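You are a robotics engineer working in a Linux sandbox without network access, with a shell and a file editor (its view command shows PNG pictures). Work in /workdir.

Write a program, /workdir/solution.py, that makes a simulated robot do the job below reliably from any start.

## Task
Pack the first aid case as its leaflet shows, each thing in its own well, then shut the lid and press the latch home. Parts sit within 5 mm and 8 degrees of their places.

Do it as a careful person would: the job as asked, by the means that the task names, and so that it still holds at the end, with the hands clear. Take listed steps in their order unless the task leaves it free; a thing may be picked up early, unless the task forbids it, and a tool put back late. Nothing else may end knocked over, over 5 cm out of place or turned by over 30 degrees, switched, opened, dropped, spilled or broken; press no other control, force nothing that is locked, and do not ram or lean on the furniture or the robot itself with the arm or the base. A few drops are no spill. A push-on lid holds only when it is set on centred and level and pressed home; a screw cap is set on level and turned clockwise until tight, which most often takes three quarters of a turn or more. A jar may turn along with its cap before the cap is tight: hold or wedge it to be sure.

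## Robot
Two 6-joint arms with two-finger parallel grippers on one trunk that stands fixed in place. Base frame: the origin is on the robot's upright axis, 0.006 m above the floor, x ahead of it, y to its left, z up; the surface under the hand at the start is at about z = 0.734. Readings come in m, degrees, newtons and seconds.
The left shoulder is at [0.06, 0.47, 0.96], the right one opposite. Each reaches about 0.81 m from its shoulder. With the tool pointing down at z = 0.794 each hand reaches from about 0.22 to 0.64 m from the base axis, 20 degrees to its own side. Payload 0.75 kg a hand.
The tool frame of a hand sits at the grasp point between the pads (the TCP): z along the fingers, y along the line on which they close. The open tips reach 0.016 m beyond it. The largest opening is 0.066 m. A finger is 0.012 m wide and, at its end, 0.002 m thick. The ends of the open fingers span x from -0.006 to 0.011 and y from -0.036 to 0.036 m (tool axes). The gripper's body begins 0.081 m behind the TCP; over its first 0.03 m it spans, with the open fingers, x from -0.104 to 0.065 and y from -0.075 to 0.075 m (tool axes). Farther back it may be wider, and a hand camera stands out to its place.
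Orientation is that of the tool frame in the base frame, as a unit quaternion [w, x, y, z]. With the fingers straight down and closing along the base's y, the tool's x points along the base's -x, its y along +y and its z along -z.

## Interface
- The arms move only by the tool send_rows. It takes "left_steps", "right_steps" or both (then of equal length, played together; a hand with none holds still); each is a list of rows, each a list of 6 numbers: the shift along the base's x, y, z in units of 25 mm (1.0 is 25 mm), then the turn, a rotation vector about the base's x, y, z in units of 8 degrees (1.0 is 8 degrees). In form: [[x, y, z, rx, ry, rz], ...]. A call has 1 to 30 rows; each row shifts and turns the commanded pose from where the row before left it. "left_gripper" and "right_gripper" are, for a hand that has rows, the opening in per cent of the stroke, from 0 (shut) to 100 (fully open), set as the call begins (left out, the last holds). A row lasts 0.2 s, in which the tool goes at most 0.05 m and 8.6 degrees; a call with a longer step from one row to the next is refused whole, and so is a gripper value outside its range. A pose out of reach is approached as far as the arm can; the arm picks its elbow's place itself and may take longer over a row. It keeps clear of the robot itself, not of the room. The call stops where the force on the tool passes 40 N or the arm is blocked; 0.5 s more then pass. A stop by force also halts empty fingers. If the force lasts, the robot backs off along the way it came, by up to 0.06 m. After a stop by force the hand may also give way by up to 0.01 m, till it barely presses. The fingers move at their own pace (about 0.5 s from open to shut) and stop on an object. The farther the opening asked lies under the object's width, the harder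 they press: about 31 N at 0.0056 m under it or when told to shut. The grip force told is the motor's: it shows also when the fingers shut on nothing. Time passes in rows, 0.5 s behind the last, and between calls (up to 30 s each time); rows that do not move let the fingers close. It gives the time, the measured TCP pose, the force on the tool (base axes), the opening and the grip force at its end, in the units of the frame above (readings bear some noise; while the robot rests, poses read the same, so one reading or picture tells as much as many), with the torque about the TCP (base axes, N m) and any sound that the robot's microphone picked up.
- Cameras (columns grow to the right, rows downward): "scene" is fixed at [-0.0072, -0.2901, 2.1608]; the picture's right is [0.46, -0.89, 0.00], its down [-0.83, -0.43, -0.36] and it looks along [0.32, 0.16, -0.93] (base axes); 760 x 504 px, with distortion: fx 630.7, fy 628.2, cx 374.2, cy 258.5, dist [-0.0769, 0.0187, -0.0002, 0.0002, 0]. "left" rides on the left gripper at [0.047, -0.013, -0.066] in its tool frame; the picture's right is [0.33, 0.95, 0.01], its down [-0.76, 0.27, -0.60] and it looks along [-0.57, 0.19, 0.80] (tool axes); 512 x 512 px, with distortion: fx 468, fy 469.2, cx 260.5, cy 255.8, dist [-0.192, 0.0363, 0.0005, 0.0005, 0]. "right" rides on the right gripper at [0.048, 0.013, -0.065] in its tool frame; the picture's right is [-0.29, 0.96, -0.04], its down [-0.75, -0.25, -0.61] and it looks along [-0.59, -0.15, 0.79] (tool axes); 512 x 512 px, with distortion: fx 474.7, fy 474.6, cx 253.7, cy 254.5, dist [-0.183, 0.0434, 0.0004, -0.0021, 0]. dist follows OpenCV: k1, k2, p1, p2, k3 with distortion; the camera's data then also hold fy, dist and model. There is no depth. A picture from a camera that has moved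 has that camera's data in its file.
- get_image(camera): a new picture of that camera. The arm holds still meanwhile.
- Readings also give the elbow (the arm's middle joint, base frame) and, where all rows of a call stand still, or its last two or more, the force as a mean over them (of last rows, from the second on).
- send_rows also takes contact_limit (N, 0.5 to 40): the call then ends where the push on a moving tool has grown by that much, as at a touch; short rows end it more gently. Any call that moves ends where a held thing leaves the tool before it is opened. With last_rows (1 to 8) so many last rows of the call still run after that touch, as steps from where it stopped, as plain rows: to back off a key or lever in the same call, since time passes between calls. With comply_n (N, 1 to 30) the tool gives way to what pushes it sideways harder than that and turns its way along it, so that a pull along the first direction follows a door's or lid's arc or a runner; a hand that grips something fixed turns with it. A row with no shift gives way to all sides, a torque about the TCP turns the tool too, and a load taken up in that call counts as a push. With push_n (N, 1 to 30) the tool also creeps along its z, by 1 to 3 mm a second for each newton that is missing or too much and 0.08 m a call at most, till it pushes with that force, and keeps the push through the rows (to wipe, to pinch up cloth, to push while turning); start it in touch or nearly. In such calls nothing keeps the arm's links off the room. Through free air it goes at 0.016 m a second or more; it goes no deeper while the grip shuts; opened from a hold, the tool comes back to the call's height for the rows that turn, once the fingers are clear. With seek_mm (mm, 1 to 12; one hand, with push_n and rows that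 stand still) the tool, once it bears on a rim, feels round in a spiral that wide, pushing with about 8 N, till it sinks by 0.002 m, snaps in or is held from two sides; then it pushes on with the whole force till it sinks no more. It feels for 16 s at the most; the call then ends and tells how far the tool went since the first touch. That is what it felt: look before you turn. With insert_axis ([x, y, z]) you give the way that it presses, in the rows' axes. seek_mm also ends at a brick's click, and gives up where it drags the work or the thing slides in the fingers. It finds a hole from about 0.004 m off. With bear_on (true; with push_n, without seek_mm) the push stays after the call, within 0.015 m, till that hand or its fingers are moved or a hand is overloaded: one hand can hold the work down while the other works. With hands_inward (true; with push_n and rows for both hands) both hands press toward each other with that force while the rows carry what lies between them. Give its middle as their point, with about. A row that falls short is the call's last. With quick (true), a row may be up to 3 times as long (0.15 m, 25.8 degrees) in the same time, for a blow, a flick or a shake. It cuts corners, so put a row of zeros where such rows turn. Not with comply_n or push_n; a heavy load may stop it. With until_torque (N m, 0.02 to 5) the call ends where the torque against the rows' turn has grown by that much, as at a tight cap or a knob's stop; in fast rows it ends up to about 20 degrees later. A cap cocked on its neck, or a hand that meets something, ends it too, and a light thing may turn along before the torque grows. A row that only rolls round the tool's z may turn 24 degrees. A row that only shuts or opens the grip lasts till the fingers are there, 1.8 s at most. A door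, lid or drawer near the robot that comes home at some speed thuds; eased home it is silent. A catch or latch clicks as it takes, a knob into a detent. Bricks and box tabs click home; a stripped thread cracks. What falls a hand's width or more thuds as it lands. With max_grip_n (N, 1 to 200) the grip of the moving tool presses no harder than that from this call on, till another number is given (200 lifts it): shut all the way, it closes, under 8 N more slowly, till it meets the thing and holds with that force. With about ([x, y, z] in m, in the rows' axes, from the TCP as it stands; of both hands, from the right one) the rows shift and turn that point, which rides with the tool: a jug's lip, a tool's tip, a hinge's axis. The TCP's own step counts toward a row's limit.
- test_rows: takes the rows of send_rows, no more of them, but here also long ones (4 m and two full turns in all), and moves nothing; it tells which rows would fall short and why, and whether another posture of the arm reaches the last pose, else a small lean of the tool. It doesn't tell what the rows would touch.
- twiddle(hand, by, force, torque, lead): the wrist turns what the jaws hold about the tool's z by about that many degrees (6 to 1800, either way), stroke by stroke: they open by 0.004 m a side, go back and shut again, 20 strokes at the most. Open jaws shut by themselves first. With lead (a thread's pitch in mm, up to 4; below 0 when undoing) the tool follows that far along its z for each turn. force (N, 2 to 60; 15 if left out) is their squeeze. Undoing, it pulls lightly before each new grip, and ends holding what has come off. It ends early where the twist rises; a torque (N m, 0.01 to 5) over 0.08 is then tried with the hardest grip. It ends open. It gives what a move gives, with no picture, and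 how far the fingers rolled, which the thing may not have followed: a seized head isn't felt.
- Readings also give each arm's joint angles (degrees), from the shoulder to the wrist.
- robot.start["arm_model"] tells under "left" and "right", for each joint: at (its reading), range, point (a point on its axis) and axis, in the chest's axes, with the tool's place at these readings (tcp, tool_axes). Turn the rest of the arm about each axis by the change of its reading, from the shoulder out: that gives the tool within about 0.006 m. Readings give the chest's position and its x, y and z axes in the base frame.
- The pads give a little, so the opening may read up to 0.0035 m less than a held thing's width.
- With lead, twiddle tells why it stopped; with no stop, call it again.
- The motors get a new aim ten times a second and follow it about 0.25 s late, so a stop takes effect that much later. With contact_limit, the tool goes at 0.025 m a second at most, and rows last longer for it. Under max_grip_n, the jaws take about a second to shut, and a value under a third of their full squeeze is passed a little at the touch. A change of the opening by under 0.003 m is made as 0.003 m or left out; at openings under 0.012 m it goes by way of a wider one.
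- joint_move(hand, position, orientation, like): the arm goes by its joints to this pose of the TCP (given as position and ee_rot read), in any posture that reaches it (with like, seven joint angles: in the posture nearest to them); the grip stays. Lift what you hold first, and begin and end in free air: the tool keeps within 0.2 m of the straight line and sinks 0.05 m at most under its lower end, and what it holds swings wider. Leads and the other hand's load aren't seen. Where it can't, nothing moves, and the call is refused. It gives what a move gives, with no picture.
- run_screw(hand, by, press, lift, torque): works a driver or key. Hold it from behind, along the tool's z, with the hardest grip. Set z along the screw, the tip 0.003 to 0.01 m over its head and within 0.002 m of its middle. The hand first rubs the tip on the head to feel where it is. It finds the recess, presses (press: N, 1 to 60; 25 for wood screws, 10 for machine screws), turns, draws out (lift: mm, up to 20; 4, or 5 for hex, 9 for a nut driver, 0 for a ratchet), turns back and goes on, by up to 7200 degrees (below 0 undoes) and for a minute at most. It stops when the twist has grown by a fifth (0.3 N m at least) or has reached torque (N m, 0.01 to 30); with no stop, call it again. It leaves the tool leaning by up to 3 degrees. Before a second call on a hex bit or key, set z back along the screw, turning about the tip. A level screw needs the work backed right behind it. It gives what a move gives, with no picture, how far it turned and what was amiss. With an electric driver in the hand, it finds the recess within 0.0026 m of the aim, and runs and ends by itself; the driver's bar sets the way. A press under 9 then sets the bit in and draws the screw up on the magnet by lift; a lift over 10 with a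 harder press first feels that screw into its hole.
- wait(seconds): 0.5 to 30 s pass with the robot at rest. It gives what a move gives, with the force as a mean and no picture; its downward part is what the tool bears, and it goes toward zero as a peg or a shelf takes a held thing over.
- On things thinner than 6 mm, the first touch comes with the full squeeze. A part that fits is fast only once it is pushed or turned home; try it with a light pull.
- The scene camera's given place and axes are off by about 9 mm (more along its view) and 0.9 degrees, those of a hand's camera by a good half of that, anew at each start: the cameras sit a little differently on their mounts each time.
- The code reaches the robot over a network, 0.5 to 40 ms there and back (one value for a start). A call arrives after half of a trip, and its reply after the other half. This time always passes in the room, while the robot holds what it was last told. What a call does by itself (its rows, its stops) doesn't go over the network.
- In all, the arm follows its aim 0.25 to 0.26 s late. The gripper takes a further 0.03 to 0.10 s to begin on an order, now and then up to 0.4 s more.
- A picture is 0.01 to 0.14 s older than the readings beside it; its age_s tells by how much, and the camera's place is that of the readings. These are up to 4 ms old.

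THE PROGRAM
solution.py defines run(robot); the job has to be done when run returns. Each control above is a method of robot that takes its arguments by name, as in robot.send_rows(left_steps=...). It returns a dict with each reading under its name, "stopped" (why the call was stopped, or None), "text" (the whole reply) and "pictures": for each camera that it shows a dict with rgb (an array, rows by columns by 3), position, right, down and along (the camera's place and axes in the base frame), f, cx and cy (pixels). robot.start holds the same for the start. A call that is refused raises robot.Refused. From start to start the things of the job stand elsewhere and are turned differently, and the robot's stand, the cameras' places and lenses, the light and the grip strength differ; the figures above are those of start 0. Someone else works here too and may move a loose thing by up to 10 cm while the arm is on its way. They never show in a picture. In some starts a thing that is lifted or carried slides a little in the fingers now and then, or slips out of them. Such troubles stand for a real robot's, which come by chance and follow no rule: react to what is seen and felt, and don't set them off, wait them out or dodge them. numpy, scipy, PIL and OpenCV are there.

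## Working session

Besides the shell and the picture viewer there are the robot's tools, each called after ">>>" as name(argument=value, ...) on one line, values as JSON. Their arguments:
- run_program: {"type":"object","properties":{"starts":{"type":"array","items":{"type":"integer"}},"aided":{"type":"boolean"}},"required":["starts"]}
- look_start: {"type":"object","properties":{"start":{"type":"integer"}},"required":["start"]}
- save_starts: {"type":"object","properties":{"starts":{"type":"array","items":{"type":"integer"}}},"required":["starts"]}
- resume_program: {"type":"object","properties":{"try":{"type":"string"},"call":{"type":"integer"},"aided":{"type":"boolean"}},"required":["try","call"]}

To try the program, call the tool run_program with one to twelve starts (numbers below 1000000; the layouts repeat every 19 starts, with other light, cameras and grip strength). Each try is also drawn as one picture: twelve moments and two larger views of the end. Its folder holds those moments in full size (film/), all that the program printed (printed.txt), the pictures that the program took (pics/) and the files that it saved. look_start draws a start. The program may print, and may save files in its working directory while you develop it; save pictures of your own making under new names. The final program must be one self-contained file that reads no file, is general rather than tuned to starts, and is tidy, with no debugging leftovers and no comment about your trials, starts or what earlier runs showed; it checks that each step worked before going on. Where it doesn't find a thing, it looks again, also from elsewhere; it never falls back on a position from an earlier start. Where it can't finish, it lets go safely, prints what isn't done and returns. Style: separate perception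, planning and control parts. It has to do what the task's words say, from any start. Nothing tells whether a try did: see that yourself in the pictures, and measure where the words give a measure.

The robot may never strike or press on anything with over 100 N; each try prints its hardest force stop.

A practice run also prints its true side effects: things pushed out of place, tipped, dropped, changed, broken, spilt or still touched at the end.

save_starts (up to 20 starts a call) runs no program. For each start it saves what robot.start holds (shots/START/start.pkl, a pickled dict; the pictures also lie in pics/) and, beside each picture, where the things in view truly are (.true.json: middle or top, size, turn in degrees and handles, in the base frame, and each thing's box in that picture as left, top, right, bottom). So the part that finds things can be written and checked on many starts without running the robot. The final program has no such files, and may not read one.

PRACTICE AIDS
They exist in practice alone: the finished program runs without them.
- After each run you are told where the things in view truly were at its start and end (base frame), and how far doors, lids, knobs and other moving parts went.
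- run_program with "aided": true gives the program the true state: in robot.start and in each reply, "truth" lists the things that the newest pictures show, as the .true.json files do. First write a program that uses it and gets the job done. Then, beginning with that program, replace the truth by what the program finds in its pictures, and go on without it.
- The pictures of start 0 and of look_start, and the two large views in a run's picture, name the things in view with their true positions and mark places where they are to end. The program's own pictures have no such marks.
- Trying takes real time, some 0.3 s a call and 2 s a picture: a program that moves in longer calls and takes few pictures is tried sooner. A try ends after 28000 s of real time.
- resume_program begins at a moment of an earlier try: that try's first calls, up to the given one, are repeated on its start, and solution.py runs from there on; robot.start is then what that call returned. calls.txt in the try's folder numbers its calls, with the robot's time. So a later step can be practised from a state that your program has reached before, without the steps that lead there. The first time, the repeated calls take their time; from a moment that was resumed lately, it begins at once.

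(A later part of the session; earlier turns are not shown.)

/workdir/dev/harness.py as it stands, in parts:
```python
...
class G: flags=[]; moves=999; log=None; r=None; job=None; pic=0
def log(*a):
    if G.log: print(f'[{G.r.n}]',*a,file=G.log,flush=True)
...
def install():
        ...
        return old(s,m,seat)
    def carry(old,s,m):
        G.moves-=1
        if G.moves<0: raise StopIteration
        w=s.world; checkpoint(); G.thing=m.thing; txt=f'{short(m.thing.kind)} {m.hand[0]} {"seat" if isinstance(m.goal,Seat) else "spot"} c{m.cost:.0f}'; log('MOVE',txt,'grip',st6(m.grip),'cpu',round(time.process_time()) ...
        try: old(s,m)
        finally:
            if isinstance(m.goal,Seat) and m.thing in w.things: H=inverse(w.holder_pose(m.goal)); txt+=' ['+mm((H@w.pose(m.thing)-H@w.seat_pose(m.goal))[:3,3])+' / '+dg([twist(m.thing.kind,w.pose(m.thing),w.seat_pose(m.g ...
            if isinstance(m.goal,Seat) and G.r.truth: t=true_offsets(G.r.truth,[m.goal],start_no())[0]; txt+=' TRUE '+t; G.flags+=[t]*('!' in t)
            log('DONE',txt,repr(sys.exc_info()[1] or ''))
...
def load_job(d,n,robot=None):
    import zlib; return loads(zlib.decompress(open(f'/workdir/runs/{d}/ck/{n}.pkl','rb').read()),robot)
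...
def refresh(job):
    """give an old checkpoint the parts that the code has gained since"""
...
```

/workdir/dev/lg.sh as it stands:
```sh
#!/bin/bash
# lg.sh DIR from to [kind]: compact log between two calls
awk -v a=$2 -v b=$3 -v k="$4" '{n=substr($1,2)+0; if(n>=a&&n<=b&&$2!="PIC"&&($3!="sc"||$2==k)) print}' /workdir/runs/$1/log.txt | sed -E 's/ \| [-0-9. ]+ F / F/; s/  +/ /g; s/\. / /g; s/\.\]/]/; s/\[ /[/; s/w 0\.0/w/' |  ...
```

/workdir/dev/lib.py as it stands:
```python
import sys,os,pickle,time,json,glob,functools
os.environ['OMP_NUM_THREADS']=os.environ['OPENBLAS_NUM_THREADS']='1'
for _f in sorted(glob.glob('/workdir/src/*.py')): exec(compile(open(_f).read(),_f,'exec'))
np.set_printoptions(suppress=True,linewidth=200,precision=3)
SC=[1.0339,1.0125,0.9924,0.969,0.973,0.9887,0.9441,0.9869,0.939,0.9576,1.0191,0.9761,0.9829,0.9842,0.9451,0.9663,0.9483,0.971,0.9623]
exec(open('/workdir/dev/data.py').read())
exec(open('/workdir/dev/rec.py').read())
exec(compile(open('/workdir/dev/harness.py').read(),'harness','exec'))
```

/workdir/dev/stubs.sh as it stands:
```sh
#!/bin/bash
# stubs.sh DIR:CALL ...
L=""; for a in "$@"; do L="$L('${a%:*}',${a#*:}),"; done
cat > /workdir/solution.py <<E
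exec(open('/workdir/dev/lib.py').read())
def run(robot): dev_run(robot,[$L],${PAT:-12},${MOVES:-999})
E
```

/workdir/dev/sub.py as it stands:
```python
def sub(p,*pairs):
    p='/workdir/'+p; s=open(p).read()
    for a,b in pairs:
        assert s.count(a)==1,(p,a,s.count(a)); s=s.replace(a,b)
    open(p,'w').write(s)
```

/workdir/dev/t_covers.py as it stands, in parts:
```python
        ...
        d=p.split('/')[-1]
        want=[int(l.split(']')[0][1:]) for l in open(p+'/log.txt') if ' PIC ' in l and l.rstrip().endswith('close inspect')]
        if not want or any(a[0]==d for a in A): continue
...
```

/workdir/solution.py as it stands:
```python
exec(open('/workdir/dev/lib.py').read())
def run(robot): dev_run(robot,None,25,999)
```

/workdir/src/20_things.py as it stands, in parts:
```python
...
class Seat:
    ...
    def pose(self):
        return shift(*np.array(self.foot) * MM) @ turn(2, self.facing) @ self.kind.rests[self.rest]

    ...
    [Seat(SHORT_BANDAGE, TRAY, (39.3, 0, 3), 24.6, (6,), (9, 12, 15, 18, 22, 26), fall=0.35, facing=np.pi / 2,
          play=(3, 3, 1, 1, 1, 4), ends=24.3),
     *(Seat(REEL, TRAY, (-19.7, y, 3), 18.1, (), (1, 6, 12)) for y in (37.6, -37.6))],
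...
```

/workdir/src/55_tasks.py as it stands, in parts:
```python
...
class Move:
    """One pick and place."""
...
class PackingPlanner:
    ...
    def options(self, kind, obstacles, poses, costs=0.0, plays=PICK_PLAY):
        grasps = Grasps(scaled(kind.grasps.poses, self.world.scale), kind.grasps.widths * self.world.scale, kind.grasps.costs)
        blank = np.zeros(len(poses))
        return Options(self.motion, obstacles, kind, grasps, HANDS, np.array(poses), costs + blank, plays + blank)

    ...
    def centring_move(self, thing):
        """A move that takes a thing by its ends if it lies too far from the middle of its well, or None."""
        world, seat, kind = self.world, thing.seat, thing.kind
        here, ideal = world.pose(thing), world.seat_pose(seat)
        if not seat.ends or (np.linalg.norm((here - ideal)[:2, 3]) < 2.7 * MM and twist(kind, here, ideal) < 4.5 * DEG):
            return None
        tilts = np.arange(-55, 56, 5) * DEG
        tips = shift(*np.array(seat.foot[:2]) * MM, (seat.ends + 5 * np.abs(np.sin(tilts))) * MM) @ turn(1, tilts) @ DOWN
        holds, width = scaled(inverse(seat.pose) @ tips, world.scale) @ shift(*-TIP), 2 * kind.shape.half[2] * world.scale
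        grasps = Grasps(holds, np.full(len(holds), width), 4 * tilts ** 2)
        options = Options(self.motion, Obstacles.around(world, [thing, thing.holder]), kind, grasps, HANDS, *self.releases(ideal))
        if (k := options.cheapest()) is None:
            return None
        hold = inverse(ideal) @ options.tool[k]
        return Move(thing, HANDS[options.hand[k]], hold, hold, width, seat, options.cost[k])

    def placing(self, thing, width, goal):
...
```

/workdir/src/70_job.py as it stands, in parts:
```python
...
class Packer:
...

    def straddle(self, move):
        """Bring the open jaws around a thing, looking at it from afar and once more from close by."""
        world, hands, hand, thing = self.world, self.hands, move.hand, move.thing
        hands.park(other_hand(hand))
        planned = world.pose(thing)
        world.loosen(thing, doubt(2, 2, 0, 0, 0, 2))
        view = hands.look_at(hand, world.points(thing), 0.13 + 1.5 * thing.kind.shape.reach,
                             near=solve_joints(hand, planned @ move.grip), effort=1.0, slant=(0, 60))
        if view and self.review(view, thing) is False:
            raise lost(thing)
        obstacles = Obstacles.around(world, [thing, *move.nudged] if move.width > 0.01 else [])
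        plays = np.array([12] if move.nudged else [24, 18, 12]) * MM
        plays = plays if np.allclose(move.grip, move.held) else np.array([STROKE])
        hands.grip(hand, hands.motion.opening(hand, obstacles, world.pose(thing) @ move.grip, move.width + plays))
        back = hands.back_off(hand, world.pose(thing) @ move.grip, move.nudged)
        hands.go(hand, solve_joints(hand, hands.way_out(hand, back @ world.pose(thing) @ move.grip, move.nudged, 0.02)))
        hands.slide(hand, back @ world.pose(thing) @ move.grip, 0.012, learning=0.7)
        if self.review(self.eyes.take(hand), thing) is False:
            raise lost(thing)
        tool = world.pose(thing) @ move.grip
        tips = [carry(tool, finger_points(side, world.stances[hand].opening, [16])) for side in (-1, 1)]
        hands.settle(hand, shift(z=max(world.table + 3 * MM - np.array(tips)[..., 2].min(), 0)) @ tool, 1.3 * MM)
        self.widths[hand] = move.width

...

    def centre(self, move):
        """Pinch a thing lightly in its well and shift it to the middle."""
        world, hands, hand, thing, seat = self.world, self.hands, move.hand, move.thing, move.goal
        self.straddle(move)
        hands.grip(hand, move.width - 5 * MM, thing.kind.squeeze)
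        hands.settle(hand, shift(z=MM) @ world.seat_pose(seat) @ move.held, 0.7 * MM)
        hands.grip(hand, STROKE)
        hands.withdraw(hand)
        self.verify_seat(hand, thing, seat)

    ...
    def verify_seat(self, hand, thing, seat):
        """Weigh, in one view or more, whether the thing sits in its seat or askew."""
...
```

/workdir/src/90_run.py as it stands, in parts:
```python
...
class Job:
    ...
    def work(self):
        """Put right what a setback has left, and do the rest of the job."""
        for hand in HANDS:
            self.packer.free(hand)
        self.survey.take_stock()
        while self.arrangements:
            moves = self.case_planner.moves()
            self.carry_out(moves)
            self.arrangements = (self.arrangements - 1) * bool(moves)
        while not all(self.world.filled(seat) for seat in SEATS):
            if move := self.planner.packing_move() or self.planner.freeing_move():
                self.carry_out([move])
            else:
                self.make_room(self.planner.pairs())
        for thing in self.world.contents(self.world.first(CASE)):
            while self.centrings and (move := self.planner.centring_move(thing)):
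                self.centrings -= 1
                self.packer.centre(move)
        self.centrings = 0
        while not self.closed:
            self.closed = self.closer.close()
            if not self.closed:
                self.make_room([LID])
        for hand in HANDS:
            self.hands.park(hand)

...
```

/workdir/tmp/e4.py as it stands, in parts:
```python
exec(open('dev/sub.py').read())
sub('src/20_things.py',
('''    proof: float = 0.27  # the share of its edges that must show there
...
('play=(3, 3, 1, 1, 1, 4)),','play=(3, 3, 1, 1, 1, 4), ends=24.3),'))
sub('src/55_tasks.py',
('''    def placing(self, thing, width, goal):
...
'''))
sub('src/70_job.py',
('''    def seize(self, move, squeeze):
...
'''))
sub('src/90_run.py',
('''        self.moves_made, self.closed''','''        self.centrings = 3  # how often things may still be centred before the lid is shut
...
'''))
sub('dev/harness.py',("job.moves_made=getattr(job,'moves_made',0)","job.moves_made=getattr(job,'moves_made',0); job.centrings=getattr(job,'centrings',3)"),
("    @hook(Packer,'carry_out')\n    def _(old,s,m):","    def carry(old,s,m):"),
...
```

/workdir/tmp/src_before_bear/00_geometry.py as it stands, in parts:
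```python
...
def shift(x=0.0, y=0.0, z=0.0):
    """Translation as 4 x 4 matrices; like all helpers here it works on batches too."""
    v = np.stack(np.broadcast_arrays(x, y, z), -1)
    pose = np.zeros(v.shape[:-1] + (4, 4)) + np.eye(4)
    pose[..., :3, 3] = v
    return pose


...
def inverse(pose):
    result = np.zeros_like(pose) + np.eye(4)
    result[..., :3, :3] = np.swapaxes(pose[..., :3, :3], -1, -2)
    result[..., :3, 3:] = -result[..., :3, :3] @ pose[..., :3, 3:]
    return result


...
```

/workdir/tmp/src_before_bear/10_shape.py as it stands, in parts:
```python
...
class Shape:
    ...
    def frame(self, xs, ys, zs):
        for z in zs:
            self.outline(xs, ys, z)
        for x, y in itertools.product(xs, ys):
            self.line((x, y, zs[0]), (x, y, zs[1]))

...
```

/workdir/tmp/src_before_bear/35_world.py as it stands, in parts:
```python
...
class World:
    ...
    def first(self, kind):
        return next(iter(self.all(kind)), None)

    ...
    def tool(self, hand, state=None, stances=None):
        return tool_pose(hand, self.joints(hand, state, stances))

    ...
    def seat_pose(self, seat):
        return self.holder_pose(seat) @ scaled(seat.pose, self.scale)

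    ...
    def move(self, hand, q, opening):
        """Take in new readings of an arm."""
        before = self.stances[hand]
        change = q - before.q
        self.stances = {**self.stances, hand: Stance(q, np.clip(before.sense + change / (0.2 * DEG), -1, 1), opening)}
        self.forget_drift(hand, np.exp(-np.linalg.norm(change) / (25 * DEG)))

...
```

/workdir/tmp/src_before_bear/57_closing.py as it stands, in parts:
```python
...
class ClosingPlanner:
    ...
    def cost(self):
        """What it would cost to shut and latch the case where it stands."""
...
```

```bash
cd /workdir && cat > tmp/t9.py <<'E'
exec(open('/workdir/dev/lib.py').read())
for p in sorted(glob.glob('runs/04[3458]_*')):
    d=p[5:]; L=[int(l[1:].split(']')[0]) for l in open(p+'/log.txt') if 'MOVE reel' in l and 'seat' in l]
    if not L: continue
    job=load_job(d,L[-1]); refresh(job); w=job.world; t=w.first(SHORT_BANDAGE)
    if not t or not t.seat: continue
    w.put(t,shift(.002,.003)@w.seat_pose(t.seat),ON_TABLE,t.holder); m=job.planner.centring_move(t)
    print(d[9:],m and f'{m.hand[0]} c{m.cost:.1f} tilt {np.arccos(-(w.pose(t)@m.grip)[2,2])/DEG:.0f}',end=' | ')
E
python3 tmp/t9.py 2>&1 | tail -5; dev/stubs.sh 048_start1015:587 048_start1011:587 048_start1016:598;  dev/stubs.sh 048_start1015:530 048_start1011:587 048_start1016:598; grep -c "MOVE reel" runs/048_start101[156]/log.txt; grep "MOVE" runs/048_start1015/log.txt | tail -3 | cut -c1-40
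```

```text
200 l c0.3 tilt 10 | 201 l c0.3 tilt 10 | 202 r c0.2 tilt 10 | 203 r c0.3 tilt 10 | 204 r c0.4 tilt 10 | 205 l c0.3 tilt 10 | 206 r c0.3 tilt 10 | 208 r c0.3 tilt 10 | 213 r c0.3 tilt 10 | 218 l c0.3 tilt 3 | 226 r c0.4 tilt 15 | 233 r c0.6 tilt 10 | 236 l c0.4 tilt 15 | 237 l c0.2 tilt 10 | 242 r c0.4 tilt 10 | 244 l c0.3 tilt 10 | 1011 l c0.2 tilt 10 | 1012 r c0.7 tilt 15 | 1015 l c0.3 tilt 15 | 1016 l c0.2 tilt 10 | 1017 l c0.3 tilt 10 | 1024 l c0.3 tilt 10 | runs/048_start1011/log.txt:2
runs/048_start1015/log.txt:2
runs/048_start1016/log.txt:3
[467] MOVE short r seat c9 grip (-8.0 -0
[503] MOVE reel l seat c2 grip (3.2 -1.8
[530] MOVE reel r seat c2 grip (-0.9 -4.
```

>>> resume_program(try="048_start1015", call=530, aided=true)

```text
start 1015: the program ran to its end; ended at 1476 s after 88 calls; force stops 0; side effects: none; picture: runs/049_start1015/film.png
truly, at the start (base frame, m): first aid case middle [0.524, 0.003, 0.788], turned -30.0 degrees; white dressing carton middle [0.44, -0.376, 0.759], turned -61.0 degrees; purple lozenge carton middle [0.565, -0.389, 0.766], turned 99.0 degrees; yellow plaster carton middle [0.342, 0.222, 0.779], turned -1.0 degrees; small saline bottle middle [0.574, 0.33, 0.798], turned -157.0 degrees; small antiseptic bottle middle [0.419, 0.555, 0.798], turned 23.0 degrees; red balm pot middle [0.67, 0.206, 0.764], turned -114.0 degrees; long crepe bandage middle [0.478, 0.252, 0.756]; long crepe bandage middle [0.276, 0.437, 0.756]; long crepe bandage middle [0.401, 0.339, 0.756]; lift out tray middle [0.411, -0.217, 0.756], turned -62.0 degrees; short crepe bandage middle [0.54, -0.272, 0.754]; plaster tape reel middle [0.309, -0.148, 0.755], turned 52.0 degrees; plaster tape reel middle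 [0.573, 0.231, 0.755], turned 13.0 degrees; green latch middle [0.597, 0.129, 0.995], turned to 70.0 degrees (shut 0.0, open 80.0); case lid middle [0.59, 0.117, 0.901], turned to 110.0 degrees (shut 0.0, open 110.0)
truly, at the end (base frame, m): first aid case middle [0.446, 0.004, 0.788], turned -20.0 degrees; white dressing carton middle [0.365, 0.029, 0.764], turned 160.0 degrees; yellow plaster carton middle [0.495, -0.017, 0.784], turned 160.0 degrees; small saline bottle middle [0.549, 0.004, 0.803], turned -78.0 degrees; small antiseptic bottle middle [0.525, -0.065, 0.803], turned 61.0 degrees; red balm pot middle [0.402, -0.018, 0.769], turned -142.0 degrees; long crepe bandage middle [0.444, -0.05, 0.793]; long crepe bandage middle [0.458, -0.003, 0.793]; long crepe bandage middle [0.476, 0.042, 0.793]; lift out tray middle [0.383, 0.025, 0.816], turned -20.0 degrees; plaster tape reel middle [0.354, -0.002, 0.82], turned -56.0 degrees
truly, parts that move: green latch turns from 0 (shut) to 80 (open) degrees: 70 at the start, -0 to 70 on the way, -0 at the end; case lid turns from 0 (shut) to 110 (open) degrees: 110 at the start, -0 to 110 on the way, -0 at the end; green case handle turns from 0 (shut) to 90 (open) degrees: 0 at the start, 0 to 0.1 on the way, -0 at the end
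DONE 618 18
```

```bash
cd /workdir && dev/lg.sh 049_start1015 554 575 short; grep PIC runs/049_start1015/log.txt | awk '{n=substr($1,2)+0; if(n>555&&n<576) printf "%s ", n}'
```

```text
[554] suppose 1 0.69 -0.4 0.4 1.3 0.1
[554] suppose 1 0.70 -0.8 0.4 2.2 0.4
[554] DONE reel r seat c2 [-0.4 0.5 1.3 / 0.1] TRUE reel 0,0,2/0 ''
[554] MOVE short l seat c0 grip (-24.1 6.6 0.0 | -61.5 80.2 -80.2) cpu 6
[558] short sc 0.43 col 0.96 sh 1.00 n 145 sur 0.8
[559] grip l 66.0 -> 66.0 0.0 
[560] move l straddle by 2.9 -8.3 -19.8 miss -0.3 -0.4 0.9 F[-12 18 -2] w66 
[561] move l straddle by 0.3 0.4 -20.9 miss -0.2 -0.6 1.7 F[2 -4 5] w66 
[562] short sc 0.39 col 0.96 sh 1.00 n 126 sur 0.7
[563] move l settle by 0.7 0.7 -26.7 miss 0.7 -0.0 0.1 F[3 -5 5] w66 
[564] grip l 50.4 -> 51.7 1.2 
[565] move l settle by 3.9 5.0 5.5 miss -1.4 0.2 -1.4 F[13 -21 -2] w51 
[566] move l settle by 1.4 -0.2 1.4 miss -0.6 0.5 -1.1 F[-11 18 -1] w51 
[567] move l settle by 0.6 -0.5 1.1 miss 0.6 -0.2 0.5 F[-12 18 1] w51 
[568] move l settle by -0.6 0.2 -0.5 miss 0.6 -0.1 0.4 F[13 -19 -3] w51 
[569] grip l 66.0 -> 66.0 0.1 
[570] move l withdraw by -10.6 -10.6 26.0 miss 0.3 1.1 -2.2 F[-1 4 -8] w66 
[572] suppose 1 0.44 -1.1 -4.0 -1.7 1.7
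[572] suppose 1 0.44 -1.0 -4.5 -5.6 5.7
[572] short sc 0.42 col 0.96 sh 1.00 n 145 sur 2.1
[572] DONE short l seat c0 [-1.5 -1.9 -1.5 / 1.4] TRUE short -1,-4,0/4 ''
[575] grip l 66.0 -> 66.0 0.0 
558 562 572 574 
```

```bash
cd /workdir && cat > tmp/e5.py <<'E'
exec(open('dev/sub.py').read())
sub('src/20_things.py',('ends=24.3','ends=25.2'))
sub('src/55_tasks.py',
('''"""A move that takes a thing by its ends if it lies too far from the middle of its well, or None."""''',
'''"""If a thing lies too far from the middle of its well: how to take it by its ends, in its holder's frame."""'''),
('''        hold = inverse(ideal) @ options.tool[k]
        return Move(thing, HANDS[options.hand[k]], hold, hold, width, seat, options.cost[k])
''','''        tools = np.array([shift(*(here - ideal)[:2, 3]) @ options.tool[k], options.tool[k]])
        return Move(thing.holder, HANDS[options.hand[k]], *inverse(world.pose(thing.holder)) @ tools, width, seat, options.cost[k])
'''),('4 * tilts ** 2)','4 * np.abs(tilts))'))
sub('src/70_job.py',
('def straddle(self, move):','def straddle(self, move, within=1.3 * MM):'),
('.min(), 0)) @ tool, 1.3 * MM)','.min(), 0)) @ tool, within)'),
('''    def centre(self, move):
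        """Pinch a thing lightly in its well and shift it to the middle."""
        world, hands, hand, thing, seat = self.world, self.hands, move.hand, move.thing, move.goal
        self.straddle(move)
''','''    def centre(self, move, thing):
        """Pinch a thing lightly in its well and shift it to the middle."""
        hands, hand = self.hands, move.hand
        self.straddle(move, 0.6 * MM)
'''),
('world.seat_pose(seat) @ move.held, 0.7 * MM)','self.world.pose(thing.holder) @ move.held, 0.9 * MM)'),
('self.verify_seat(hand, thing, seat)','self.verify_seat(hand, thing, move.goal)'))
sub('src/90_run.py',('centre(move)','centre(move, thing)'))
sub('dev/harness.py',("def carry(old,s,m):\n","def carry(old,s,m0,*a):\n        import copy; m=copy.copy(m0); m.thing=a[0] if a else m.thing\n"),("try: old(s,m)\n","try: old(s,m0,*a)\n"))
E
python3 tmp/e5.py; MOVES=2 dev/stubs.sh 048_start1015:530 048_start1011:587 048_start1016:598; python3 dev/show.py -s500 049_start1015 558:short 562:short 572:short
```

```text
(no output)
```

View /workdir/tmp/show.png

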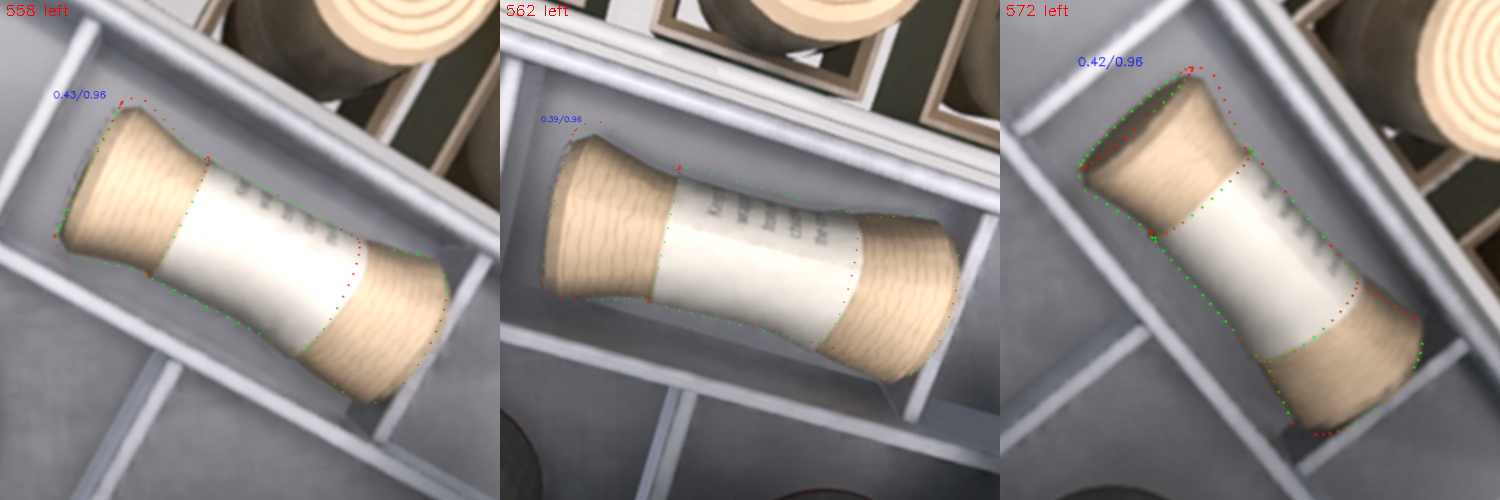

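>>> resume_program(try="048_start1015", call=530, aided=true)

```text
start 1015: the program ran to its end; ended at 1345 s after 42 calls; force stops 0; side effects: none; picture: runs/050_start1015/film.png
truly, at the start (base frame, m): first aid case middle [0.524, 0.003, 0.788], turned -30.0 degrees; white dressing carton middle [0.44, -0.376, 0.759], turned -61.0 degrees; purple lozenge carton middle [0.565, -0.389, 0.766], turned 99.0 degrees; yellow plaster carton middle [0.342, 0.222, 0.779], turned -1.0 degrees; small saline bottle middle [0.574, 0.33, 0.798], turned -157.0 degrees; small antiseptic bottle middle [0.419, 0.555, 0.798], turned 23.0 degrees; red balm pot middle [0.67, 0.206, 0.764], turned -114.0 degrees; long crepe bandage middle [0.478, 0.252, 0.756]; long crepe bandage middle [0.276, 0.437, 0.756]; long crepe bandage middle [0.401, 0.339, 0.756]; lift out tray middle [0.411, -0.217, 0.756], turned -62.0 degrees; short crepe bandage middle [0.54, -0.272, 0.754]; plaster tape reel middle [0.309, -0.148, 0.755], turned 52.0 degrees; plaster tape reel middle [0.573, 0.231, 0.755], turned 13.0 degrees; green latch middle [0.597, 0.129, 0.995], turned to 70.0 degrees (shut 0.0, open 80.0); case lid middle [0.59, 0.117, 0.901], turned to 110.0 degrees (shut 0.0, open 110.0)
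truly, at the end (base frame, m): first aid case middle [0.446, 0.003, 0.788], turned -19.0 degrees; white dressing carton middle [0.365, 0.028, 0.764], turned 161.0 degrees; yellow plaster carton middle [0.495, -0.017, 0.784], turned 161.0 degrees; small saline bottle middle [0.549, 0.004, 0.803], turned -77.0 degrees; small antiseptic bottle middle [0.525, -0.066, 0.803], turned 61.0 degrees; red balm pot middle [0.402, -0.019, 0.769], turned -142.0 degrees; long crepe bandage middle [0.444, -0.05, 0.793]; long crepe bandage middle [0.458, -0.004, 0.793]; long crepe bandage middle [0.476, 0.041, 0.793]; lift out tray middle [0.383, 0.022, 0.816], turned -20.0 degrees; short crepe bandage middle [0.416, 0.008, 0.818]; plaster tape reel middle [0.354, -0.006, 0.82], turned -27.0 degrees; plaster tape reel middle [0.378, 0.06, 0.82], turned 172.0 degrees; case lid middle [0.49, 0.128, 0.901], turned to 110.0 degrees (shut 0.0, open 110.0); green case handle middle [0.493, 0.133, 0.875], turned to 0.1 degrees (shut 0.0, open 90.0); green latch middle [0.494, 0.141, 0.995], turned to 70.0 degrees (shut 0.0, open 80.0)
truly, parts that move: green latch turns from 0 (shut) to 80 (open) degrees: 70 at the start, 70 to 70 on the way, 70 at the end; case lid turns from 0 (shut) to 110 (open) degrees: 110 at the start, 110 to 110 on the way, 110 at the end; green case handle turns from 0 (shut) to 90 (open) degrees: 0.1 at the start, 0.1 to 0.1 on the way, 0.1 at the end
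StopIteration() 572 8
```

```bash
cd /workdir && dev/lg.sh 050_start1015 556 575 short
```

```text
[556] suppose 1 0.78 -0.2 -0.9 1.6 0.3
[556] suppose 1 0.77 -0.3 -1.1 2.4 0.4
[556] DONE reel r seat c2 [0.0 -0.8 1.6 / 0.3] TRUE reel 1,-1,2/0 ''
[556] MOVE short l seat c1 grip (31.1 -3.5 39.7 | -179.3 0.0 -15.7) cpu 5
[560] grip l 66.0 -> 66.0 0.1 
[561] move l straddle by 34.0 -17.2 -119.6 miss -0.4 -0.3 1.6 F[2 -4 6] w66 
[562] move l straddle by 0.4 0.3 -21.6 miss 0.5 -0.0 0.5 F[1 -4 4] w66 
[564] move l settle by 4.0 -1.5 -24.7 miss -0.3 0.5 -0.9 F[-12 16 2] w66 
[565] move l settle by 0.3 -0.5 0.9 miss -0.1 -0.0 -0.8 F[14 -22 -3] w66 
[566] grip l 50.4 -> 48.4 0.3 
[567] move l settle by 1.7 3.3 1.3 miss -1.2 -1.2 -0.3 F[13 -21 -2] w515 
[568] move l settle by 1.2 1.2 0.3 miss 0.2 0.5 -0.5 F[12 -18 -3] w515 
[569] grip l 66.0 -> 66.0 0.1 
[570] move l withdraw by -10.6 -10.6 26.0 miss 0.6 0.5 -0.9 F[-1 2 -8] w66 
[572] suppose 1 0.46 -1.0 -2.5 -2.3 3.2
[572] suppose 1 0.46 -1.3 -2.8 -4.5 3.0
[572] short sc 0.47 col 0.96 sh 1.00 n 143 sur 3.5
[572] DONE short l seat c1 [-1.0 -2.6 -2.4 / 3.2] TRUE short -1,-2,0/3 ''
[572] Traceback (most recent call last):
[572] END
```

>>> resume_program(try="048_start1011", call=587, aided=true)

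```text
start 1011: the program ran to its end; ended at 1462 s after 46 calls; force stops 0; side effects: none; picture: runs/051_start1011/film.png
truly, at the start (base frame, m): first aid case middle [0.541, 0.026, 0.791], turned 31.0 degrees; white dressing carton middle [0.384, -0.484, 0.762], turned -38.0 degrees; purple lozenge carton middle [0.574, -0.18, 0.769], turned 24.0 degrees; yellow plaster carton middle [0.701, 0.265, 0.782], turned 159.0 degrees; small saline bottle middle [0.324, -0.093, 0.802], turned -4.0 degrees; small antiseptic bottle middle [0.362, 0.365, 0.802], turned -36.0 degrees; red balm pot middle [0.351, 0.011, 0.766], turned -167.0 degrees; long crepe bandage middle [0.436, 0.247, 0.759]; long crepe bandage middle [0.558, 0.361, 0.759]; long crepe bandage middle [0.299, 0.143, 0.759]; lift out tray middle [0.365, -0.288, 0.758], turned -2.0 degrees; short crepe bandage middle [0.552, -0.308, 0.757]; plaster tape reel middle [0.507, -0.503, 0.758], turned -165.0 degrees; plaster tape reel middle [0.481, 0.398, 0.758], turned 123.0 degrees; green latch middle [0.463, 0.156, 1.006], turned to 70.0 degrees (shut 0.0, open 80.0); case lid middle [0.47, 0.144, 0.91], turned to 110.0 degrees (shut 0.0, open 110.0)
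truly, at the end (base frame, m): first aid case middle [0.391, 0.036, 0.791], turned 5.0 degrees; white dressing carton middle [0.302, 0.025, 0.767], turned -174.0 degrees; purple lozenge carton middle [0.352, 0.06, 0.774], turned 4.0 degrees; yellow plaster carton middle [0.447, 0.037, 0.788], turned -175.0 degrees; small saline bottle middle [0.487, 0.08, 0.807], turned 54.0 degrees; small antiseptic bottle middle [0.495, 0.006, 0.807], turned 88.0 degrees; long crepe bandage middle [0.412, -0.015, 0.798]; long crepe bandage middle [0.404, 0.084, 0.798]; long crepe bandage middle [0.408, 0.034, 0.797]; lift out tray middle [0.323, 0.026, 0.821], turned 5.0 degrees; short crepe bandage middle [0.364, 0.028, 0.823]; plaster tape reel middle [0.307, -0.012, 0.825], turned 80.0 degrees; plaster tape reel middle [0.301, 0.06, 0.825], turned 153.0 degrees; case lid middle [0.378, 0.173, 0.91], turned to 110.0 degrees (shut 0.0, open 110.0); green case handle middle [0.379, 0.179, 0.882], turned to 0.1 degrees (shut 0.0, open 90.0); green latch middle [0.377, 0.187, 1.006], turned to 70.0 degrees (shut 0.0, open 80.0)
truly, parts that move: green latch turns from 0 (shut) to 80 (open) degrees: 70 at the start, 70 to 70 on the way, 70 at the end; case lid turns from 0 (shut) to 110 (open) degrees: 110 at the start, 110 to 110 on the way, 110 at the end; green case handle turns from 0 (shut) to 90 (open) degrees: 0 at the start, 0 to 0.1 on the way, 0.1 at the end
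StopIteration() 633 8
```

>>> resume_program(try="048_start1016", call=598, aided=true)

```text
start 1016: the program ran to its end; ended at 1662 s after 73 calls; force stops 0; side effects: none; picture: runs/052_start1016/film.png
truly, at the start (base frame, m): first aid case middle [0.383, -0.036, 0.788], turned -84.0 degrees; white dressing carton middle [0.445, -0.48, 0.76], turned -93.0 degrees; purple lozenge carton middle [0.532, 0.147, 0.766], turned -60.0 degrees; yellow plaster carton middle [0.45, 0.154, 0.779], turned 7.0 degrees; small saline bottle middle [0.357, 0.341, 0.799], turned 20.0 degrees; small antiseptic bottle middle [0.309, 0.277, 0.799], turned -44.0 degrees; red balm pot middle [0.6, -0.239, 0.764], turned -158.0 degrees; long crepe bandage middle [0.54, 0.38, 0.756]; long crepe bandage middle [0.447, 0.335, 0.756]; long crepe bandage middle [0.646, 0.238, 0.756]; lift out tray middle [0.383, -0.276, 0.756], turned -82.0 degrees; short crepe bandage middle [0.624, -0.053, 0.754]; plaster tape reel middle [0.359, 0.166, 0.755], turned 178.0 degrees; plaster tape reel middle [0.567, -0.475, 0.755], turned 95.0 degrees; green latch middle [0.531, -0.02, 1.0], turned to 70.0 degrees (shut 0.0, open 80.0); case lid middle [0.518, -0.021, 0.905], turned to 110.0 degrees (shut 0.0, open 110.0)
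truly, at the end (base frame, m): first aid case middle [0.335, -0.016, 0.788], turned -81.0 degrees; yellow plaster carton middle [0.342, -0.071, 0.785], turned 99.0 degrees; small saline bottle middle [0.384, -0.108, 0.804], turned 110.0 degrees; small antiseptic bottle middle [0.311, -0.119, 0.804], turned 142.0 degrees; red balm pot middle [0.294, 0.013, 0.769], turned -43.0 degrees; long crepe bandage middle [0.335, -0.032, 0.794]; long crepe bandage middle [0.384, -0.025, 0.794]; long crepe bandage middle [0.287, -0.038, 0.794]; lift out tray middle [0.322, 0.05, 0.818], turned -81.0 degrees; short crepe bandage middle [0.329, 0.011, 0.819]; plaster tape reel middle [0.355, 0.073, 0.821], turned 15.0 degrees; plaster tape reel middle [0.285, 0.064, 0.821], turned -155.0 degrees; green latch middle [0.483, 0.007, 1.0], turned to 70.0 degrees (shut 0.0, open 80.0); case lid middle [0.469, 0.005, 0.905], turned to 110.0 degrees (shut 0.0, open 110.0); green case handle middle [0.475, 0.004, 0.877], turned to 0.1 degrees (shut 0.0, open 90.0)
truly, parts that move: green latch turns from 0 (shut) to 80 (open) degrees: 70 at the start, 70 to 70 on the way, 70 at the end; case lid turns from 0 (shut) to 110 (open) degrees: 110 at the start, 110 to 110 on the way, 110 at the end; green case handle turns from 0 (shut) to 90 (open) degrees: 0 at the start, 0 to 0.1 on the way, 0.1 at the end
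648:the short crepe bandage is not where it should be@['verify_seat'] | StopIteration() 671 23
```

```bash
cd /workdir && for d in runs/05[12]_*; do n=$(grep "MOVE short" $d/log.txt | head -1 | sed -E 's/\[([0-9]+).*/\1/'); dev/lg.sh ${d#runs/} $((n+7)) 999 short; done
```

```text
[624] move l settle by 0.6 -0.0 -26.1 miss -0.2 -0.6 0.4 F[1 -4 5] w654 
[625] move l settle by 0.2 0.6 -0.4 miss 0.6 0.4 0.3 F[12 -18 -2] w654 
[626] move l settle by -0.6 -0.4 -0.3 miss 0.9 0.7 -0.3 F[-10 16 1] w654 
[627] move l settle by -0.9 -0.7 0.3 miss -1.5 0.1 0.1 F[-10 15 -1] w654 
[628] grip l 52.5 -> 52.6 0.4 
[629] move l settle by 3.9 3.1 0.7 miss -0.0 -0.9 -0.2 F[10 -16 -3] w525 
[630] grip l 66.0 -> 65.4 0.1 
[631] move l withdraw by -0.0 -6.2 29.3 miss 1.2 0.8 -0.2 F[-1 1 -7] w654 
[633] suppose 1 0.36 1.2 -3.9 1.5 0.6
[633] suppose 1 0.38 1.2 -4.0 5.4 0.3
[633] short sc 0.36 col 0.90 sh 1.00 n 130 sur 2.1
[633] DONE short l seat c0 [1.1 -3.9 1.5 / 0.6] TRUE short 3,-2,-0/1 ''
[633] Traceback (most recent call last):
[633] END
[631] move l straddle by -1.4 1.1 -22.3 miss -0.2 -0.3 -1.5 F[-3 6 2] w658 
[633] move l settle by 0.3 1.0 -24.0 miss 1.0 -0.2 1.8 F[1 -4 4] w658 
[634] move l settle by -1.0 0.2 -1.8 miss -1.3 -0.9 0.3 F[4 -4 4] w658 
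[635] move l settle by 1.3 0.9 -0.3 miss 0.1 0.7 0.0 F[-8 11 0] w658 
[636] move l settle by -0.1 -0.7 -0.0 miss 1.1 -1.1 1.5 F[-6 9 -0] w658 
[637] grip l 51.6 -> 49.8 0.0 
[638] move l settle by -3.8 -1.1 -0.4 miss -1.4 0.5 -1.4 F[-9 16 0] w498 
[639] move l settle by 1.4 -0.5 1.4 miss -0.0 0.0 0.3 F[11 -18 -2] w498 
[640] grip l 66.0 -> 65.8 0.0 
[641] move l withdraw by 6.2 -0.0 29.3 miss 0.8 1.3 -2.0 F[-1 1 -8] w658 
[643] suppose 1 0.20 7.9 4.0 0.4 0.6
[643] suppose 1 0.20 6.7 5.3 8.9 10.1
[646] suppose 2 0.19 5.9 4.2 -0.6 1.5
[646] suppose 2 0.27 7.1 4.8 7.1 13.6
[648] suppose 3 0.20 7.2 3.3 -2.1 2.1
[648] suppose 3 0.32 6.8 4.6 8.5 12.7
[648] DONE short l seat c0 [-1.7 3.6 -0.4 / 6.8] TRUE short 2,1,-0/6 Setback('the short crepe bandage is not where it should be')
[648] SETBACK the short crepe bandage is not where it should be ['verify_seat']
[671] Traceback (most recent call last):
[671] END
```

```bash
cd /workdir && ls && wc -l src/*.py && grep -n -i "centr\(e\|ing\)(\|centring\|straddle\|\.ends\|ends=" src/*.py dev/harness.py | head -50
```

```text
dev
pics
runs
shots
solution.py
src
start0
tmp
tools_survey.py
    85 src/00_geometry.py
   174 src/10_shape.py
   104 src/15_robot.py
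   260 src/20_things.py
   210 src/30_edges.py
   283 src/35_world.py
   394 src/40_find.py
   242 src/50_plan.py
   448 src/55_tasks.py
   115 src/57_closing.py
   144 src/60_control.py
   512 src/70_job.py
    91 src/80_close.py
    82 src/90_run.py
  3144 total
src/20_things.py:231:          play=(3, 3, 1, 1, 1, 4), ends=25.2),
src/55_tasks.py:65:    def straddle(self, among, pose):
src/55_tasks.py:182:        options.straddle(role[options.pose] == 1, here)
src/55_tasks.py:243:    def centring_move(self, thing):
src/55_tasks.py:247:        if not seat.ends or (np.linalg.norm((here - ideal)[:2, 3]) < 2.7 * MM and twist(kind, here, ideal) < 4.5 * DEG):
src/55_tasks.py:250:        tips = shift(*np.array(seat.foot[:2]) * MM, (seat.ends + 5 * np.abs(np.sin(tilts))) * MM) @ turn(1, tilts) @ DOWN
src/70_job.py:254:    def straddle(self, move, within=1.3 * MM):
src/70_job.py:279:        self.straddle(move)
src/70_job.py:285:    def centre(self, move, thing):
src/70_job.py:288:        self.straddle(move, 0.6 * MM)
src/90_run.py:16:        self.centrings = 3  # how often things may still be centred before the lid is shut
src/90_run.py:48:            while self.centrings and (move := self.planner.centring_move(thing)):
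src/90_run.py:49:                self.centrings -= 1
src/90_run.py:50:                self.packer.centre(move, thing)
src/90_run.py:51:        self.centrings = 0
dev/harness.py:115:    job.moves_made=getattr(job,'moves_made',0); job.centrings=getattr(job,'centrings',3)
dev/harness.py:124:    if isinstance(resume,list): resume=[r for r in resume if r[0].endswith('start%d'%start_no())][0]
```

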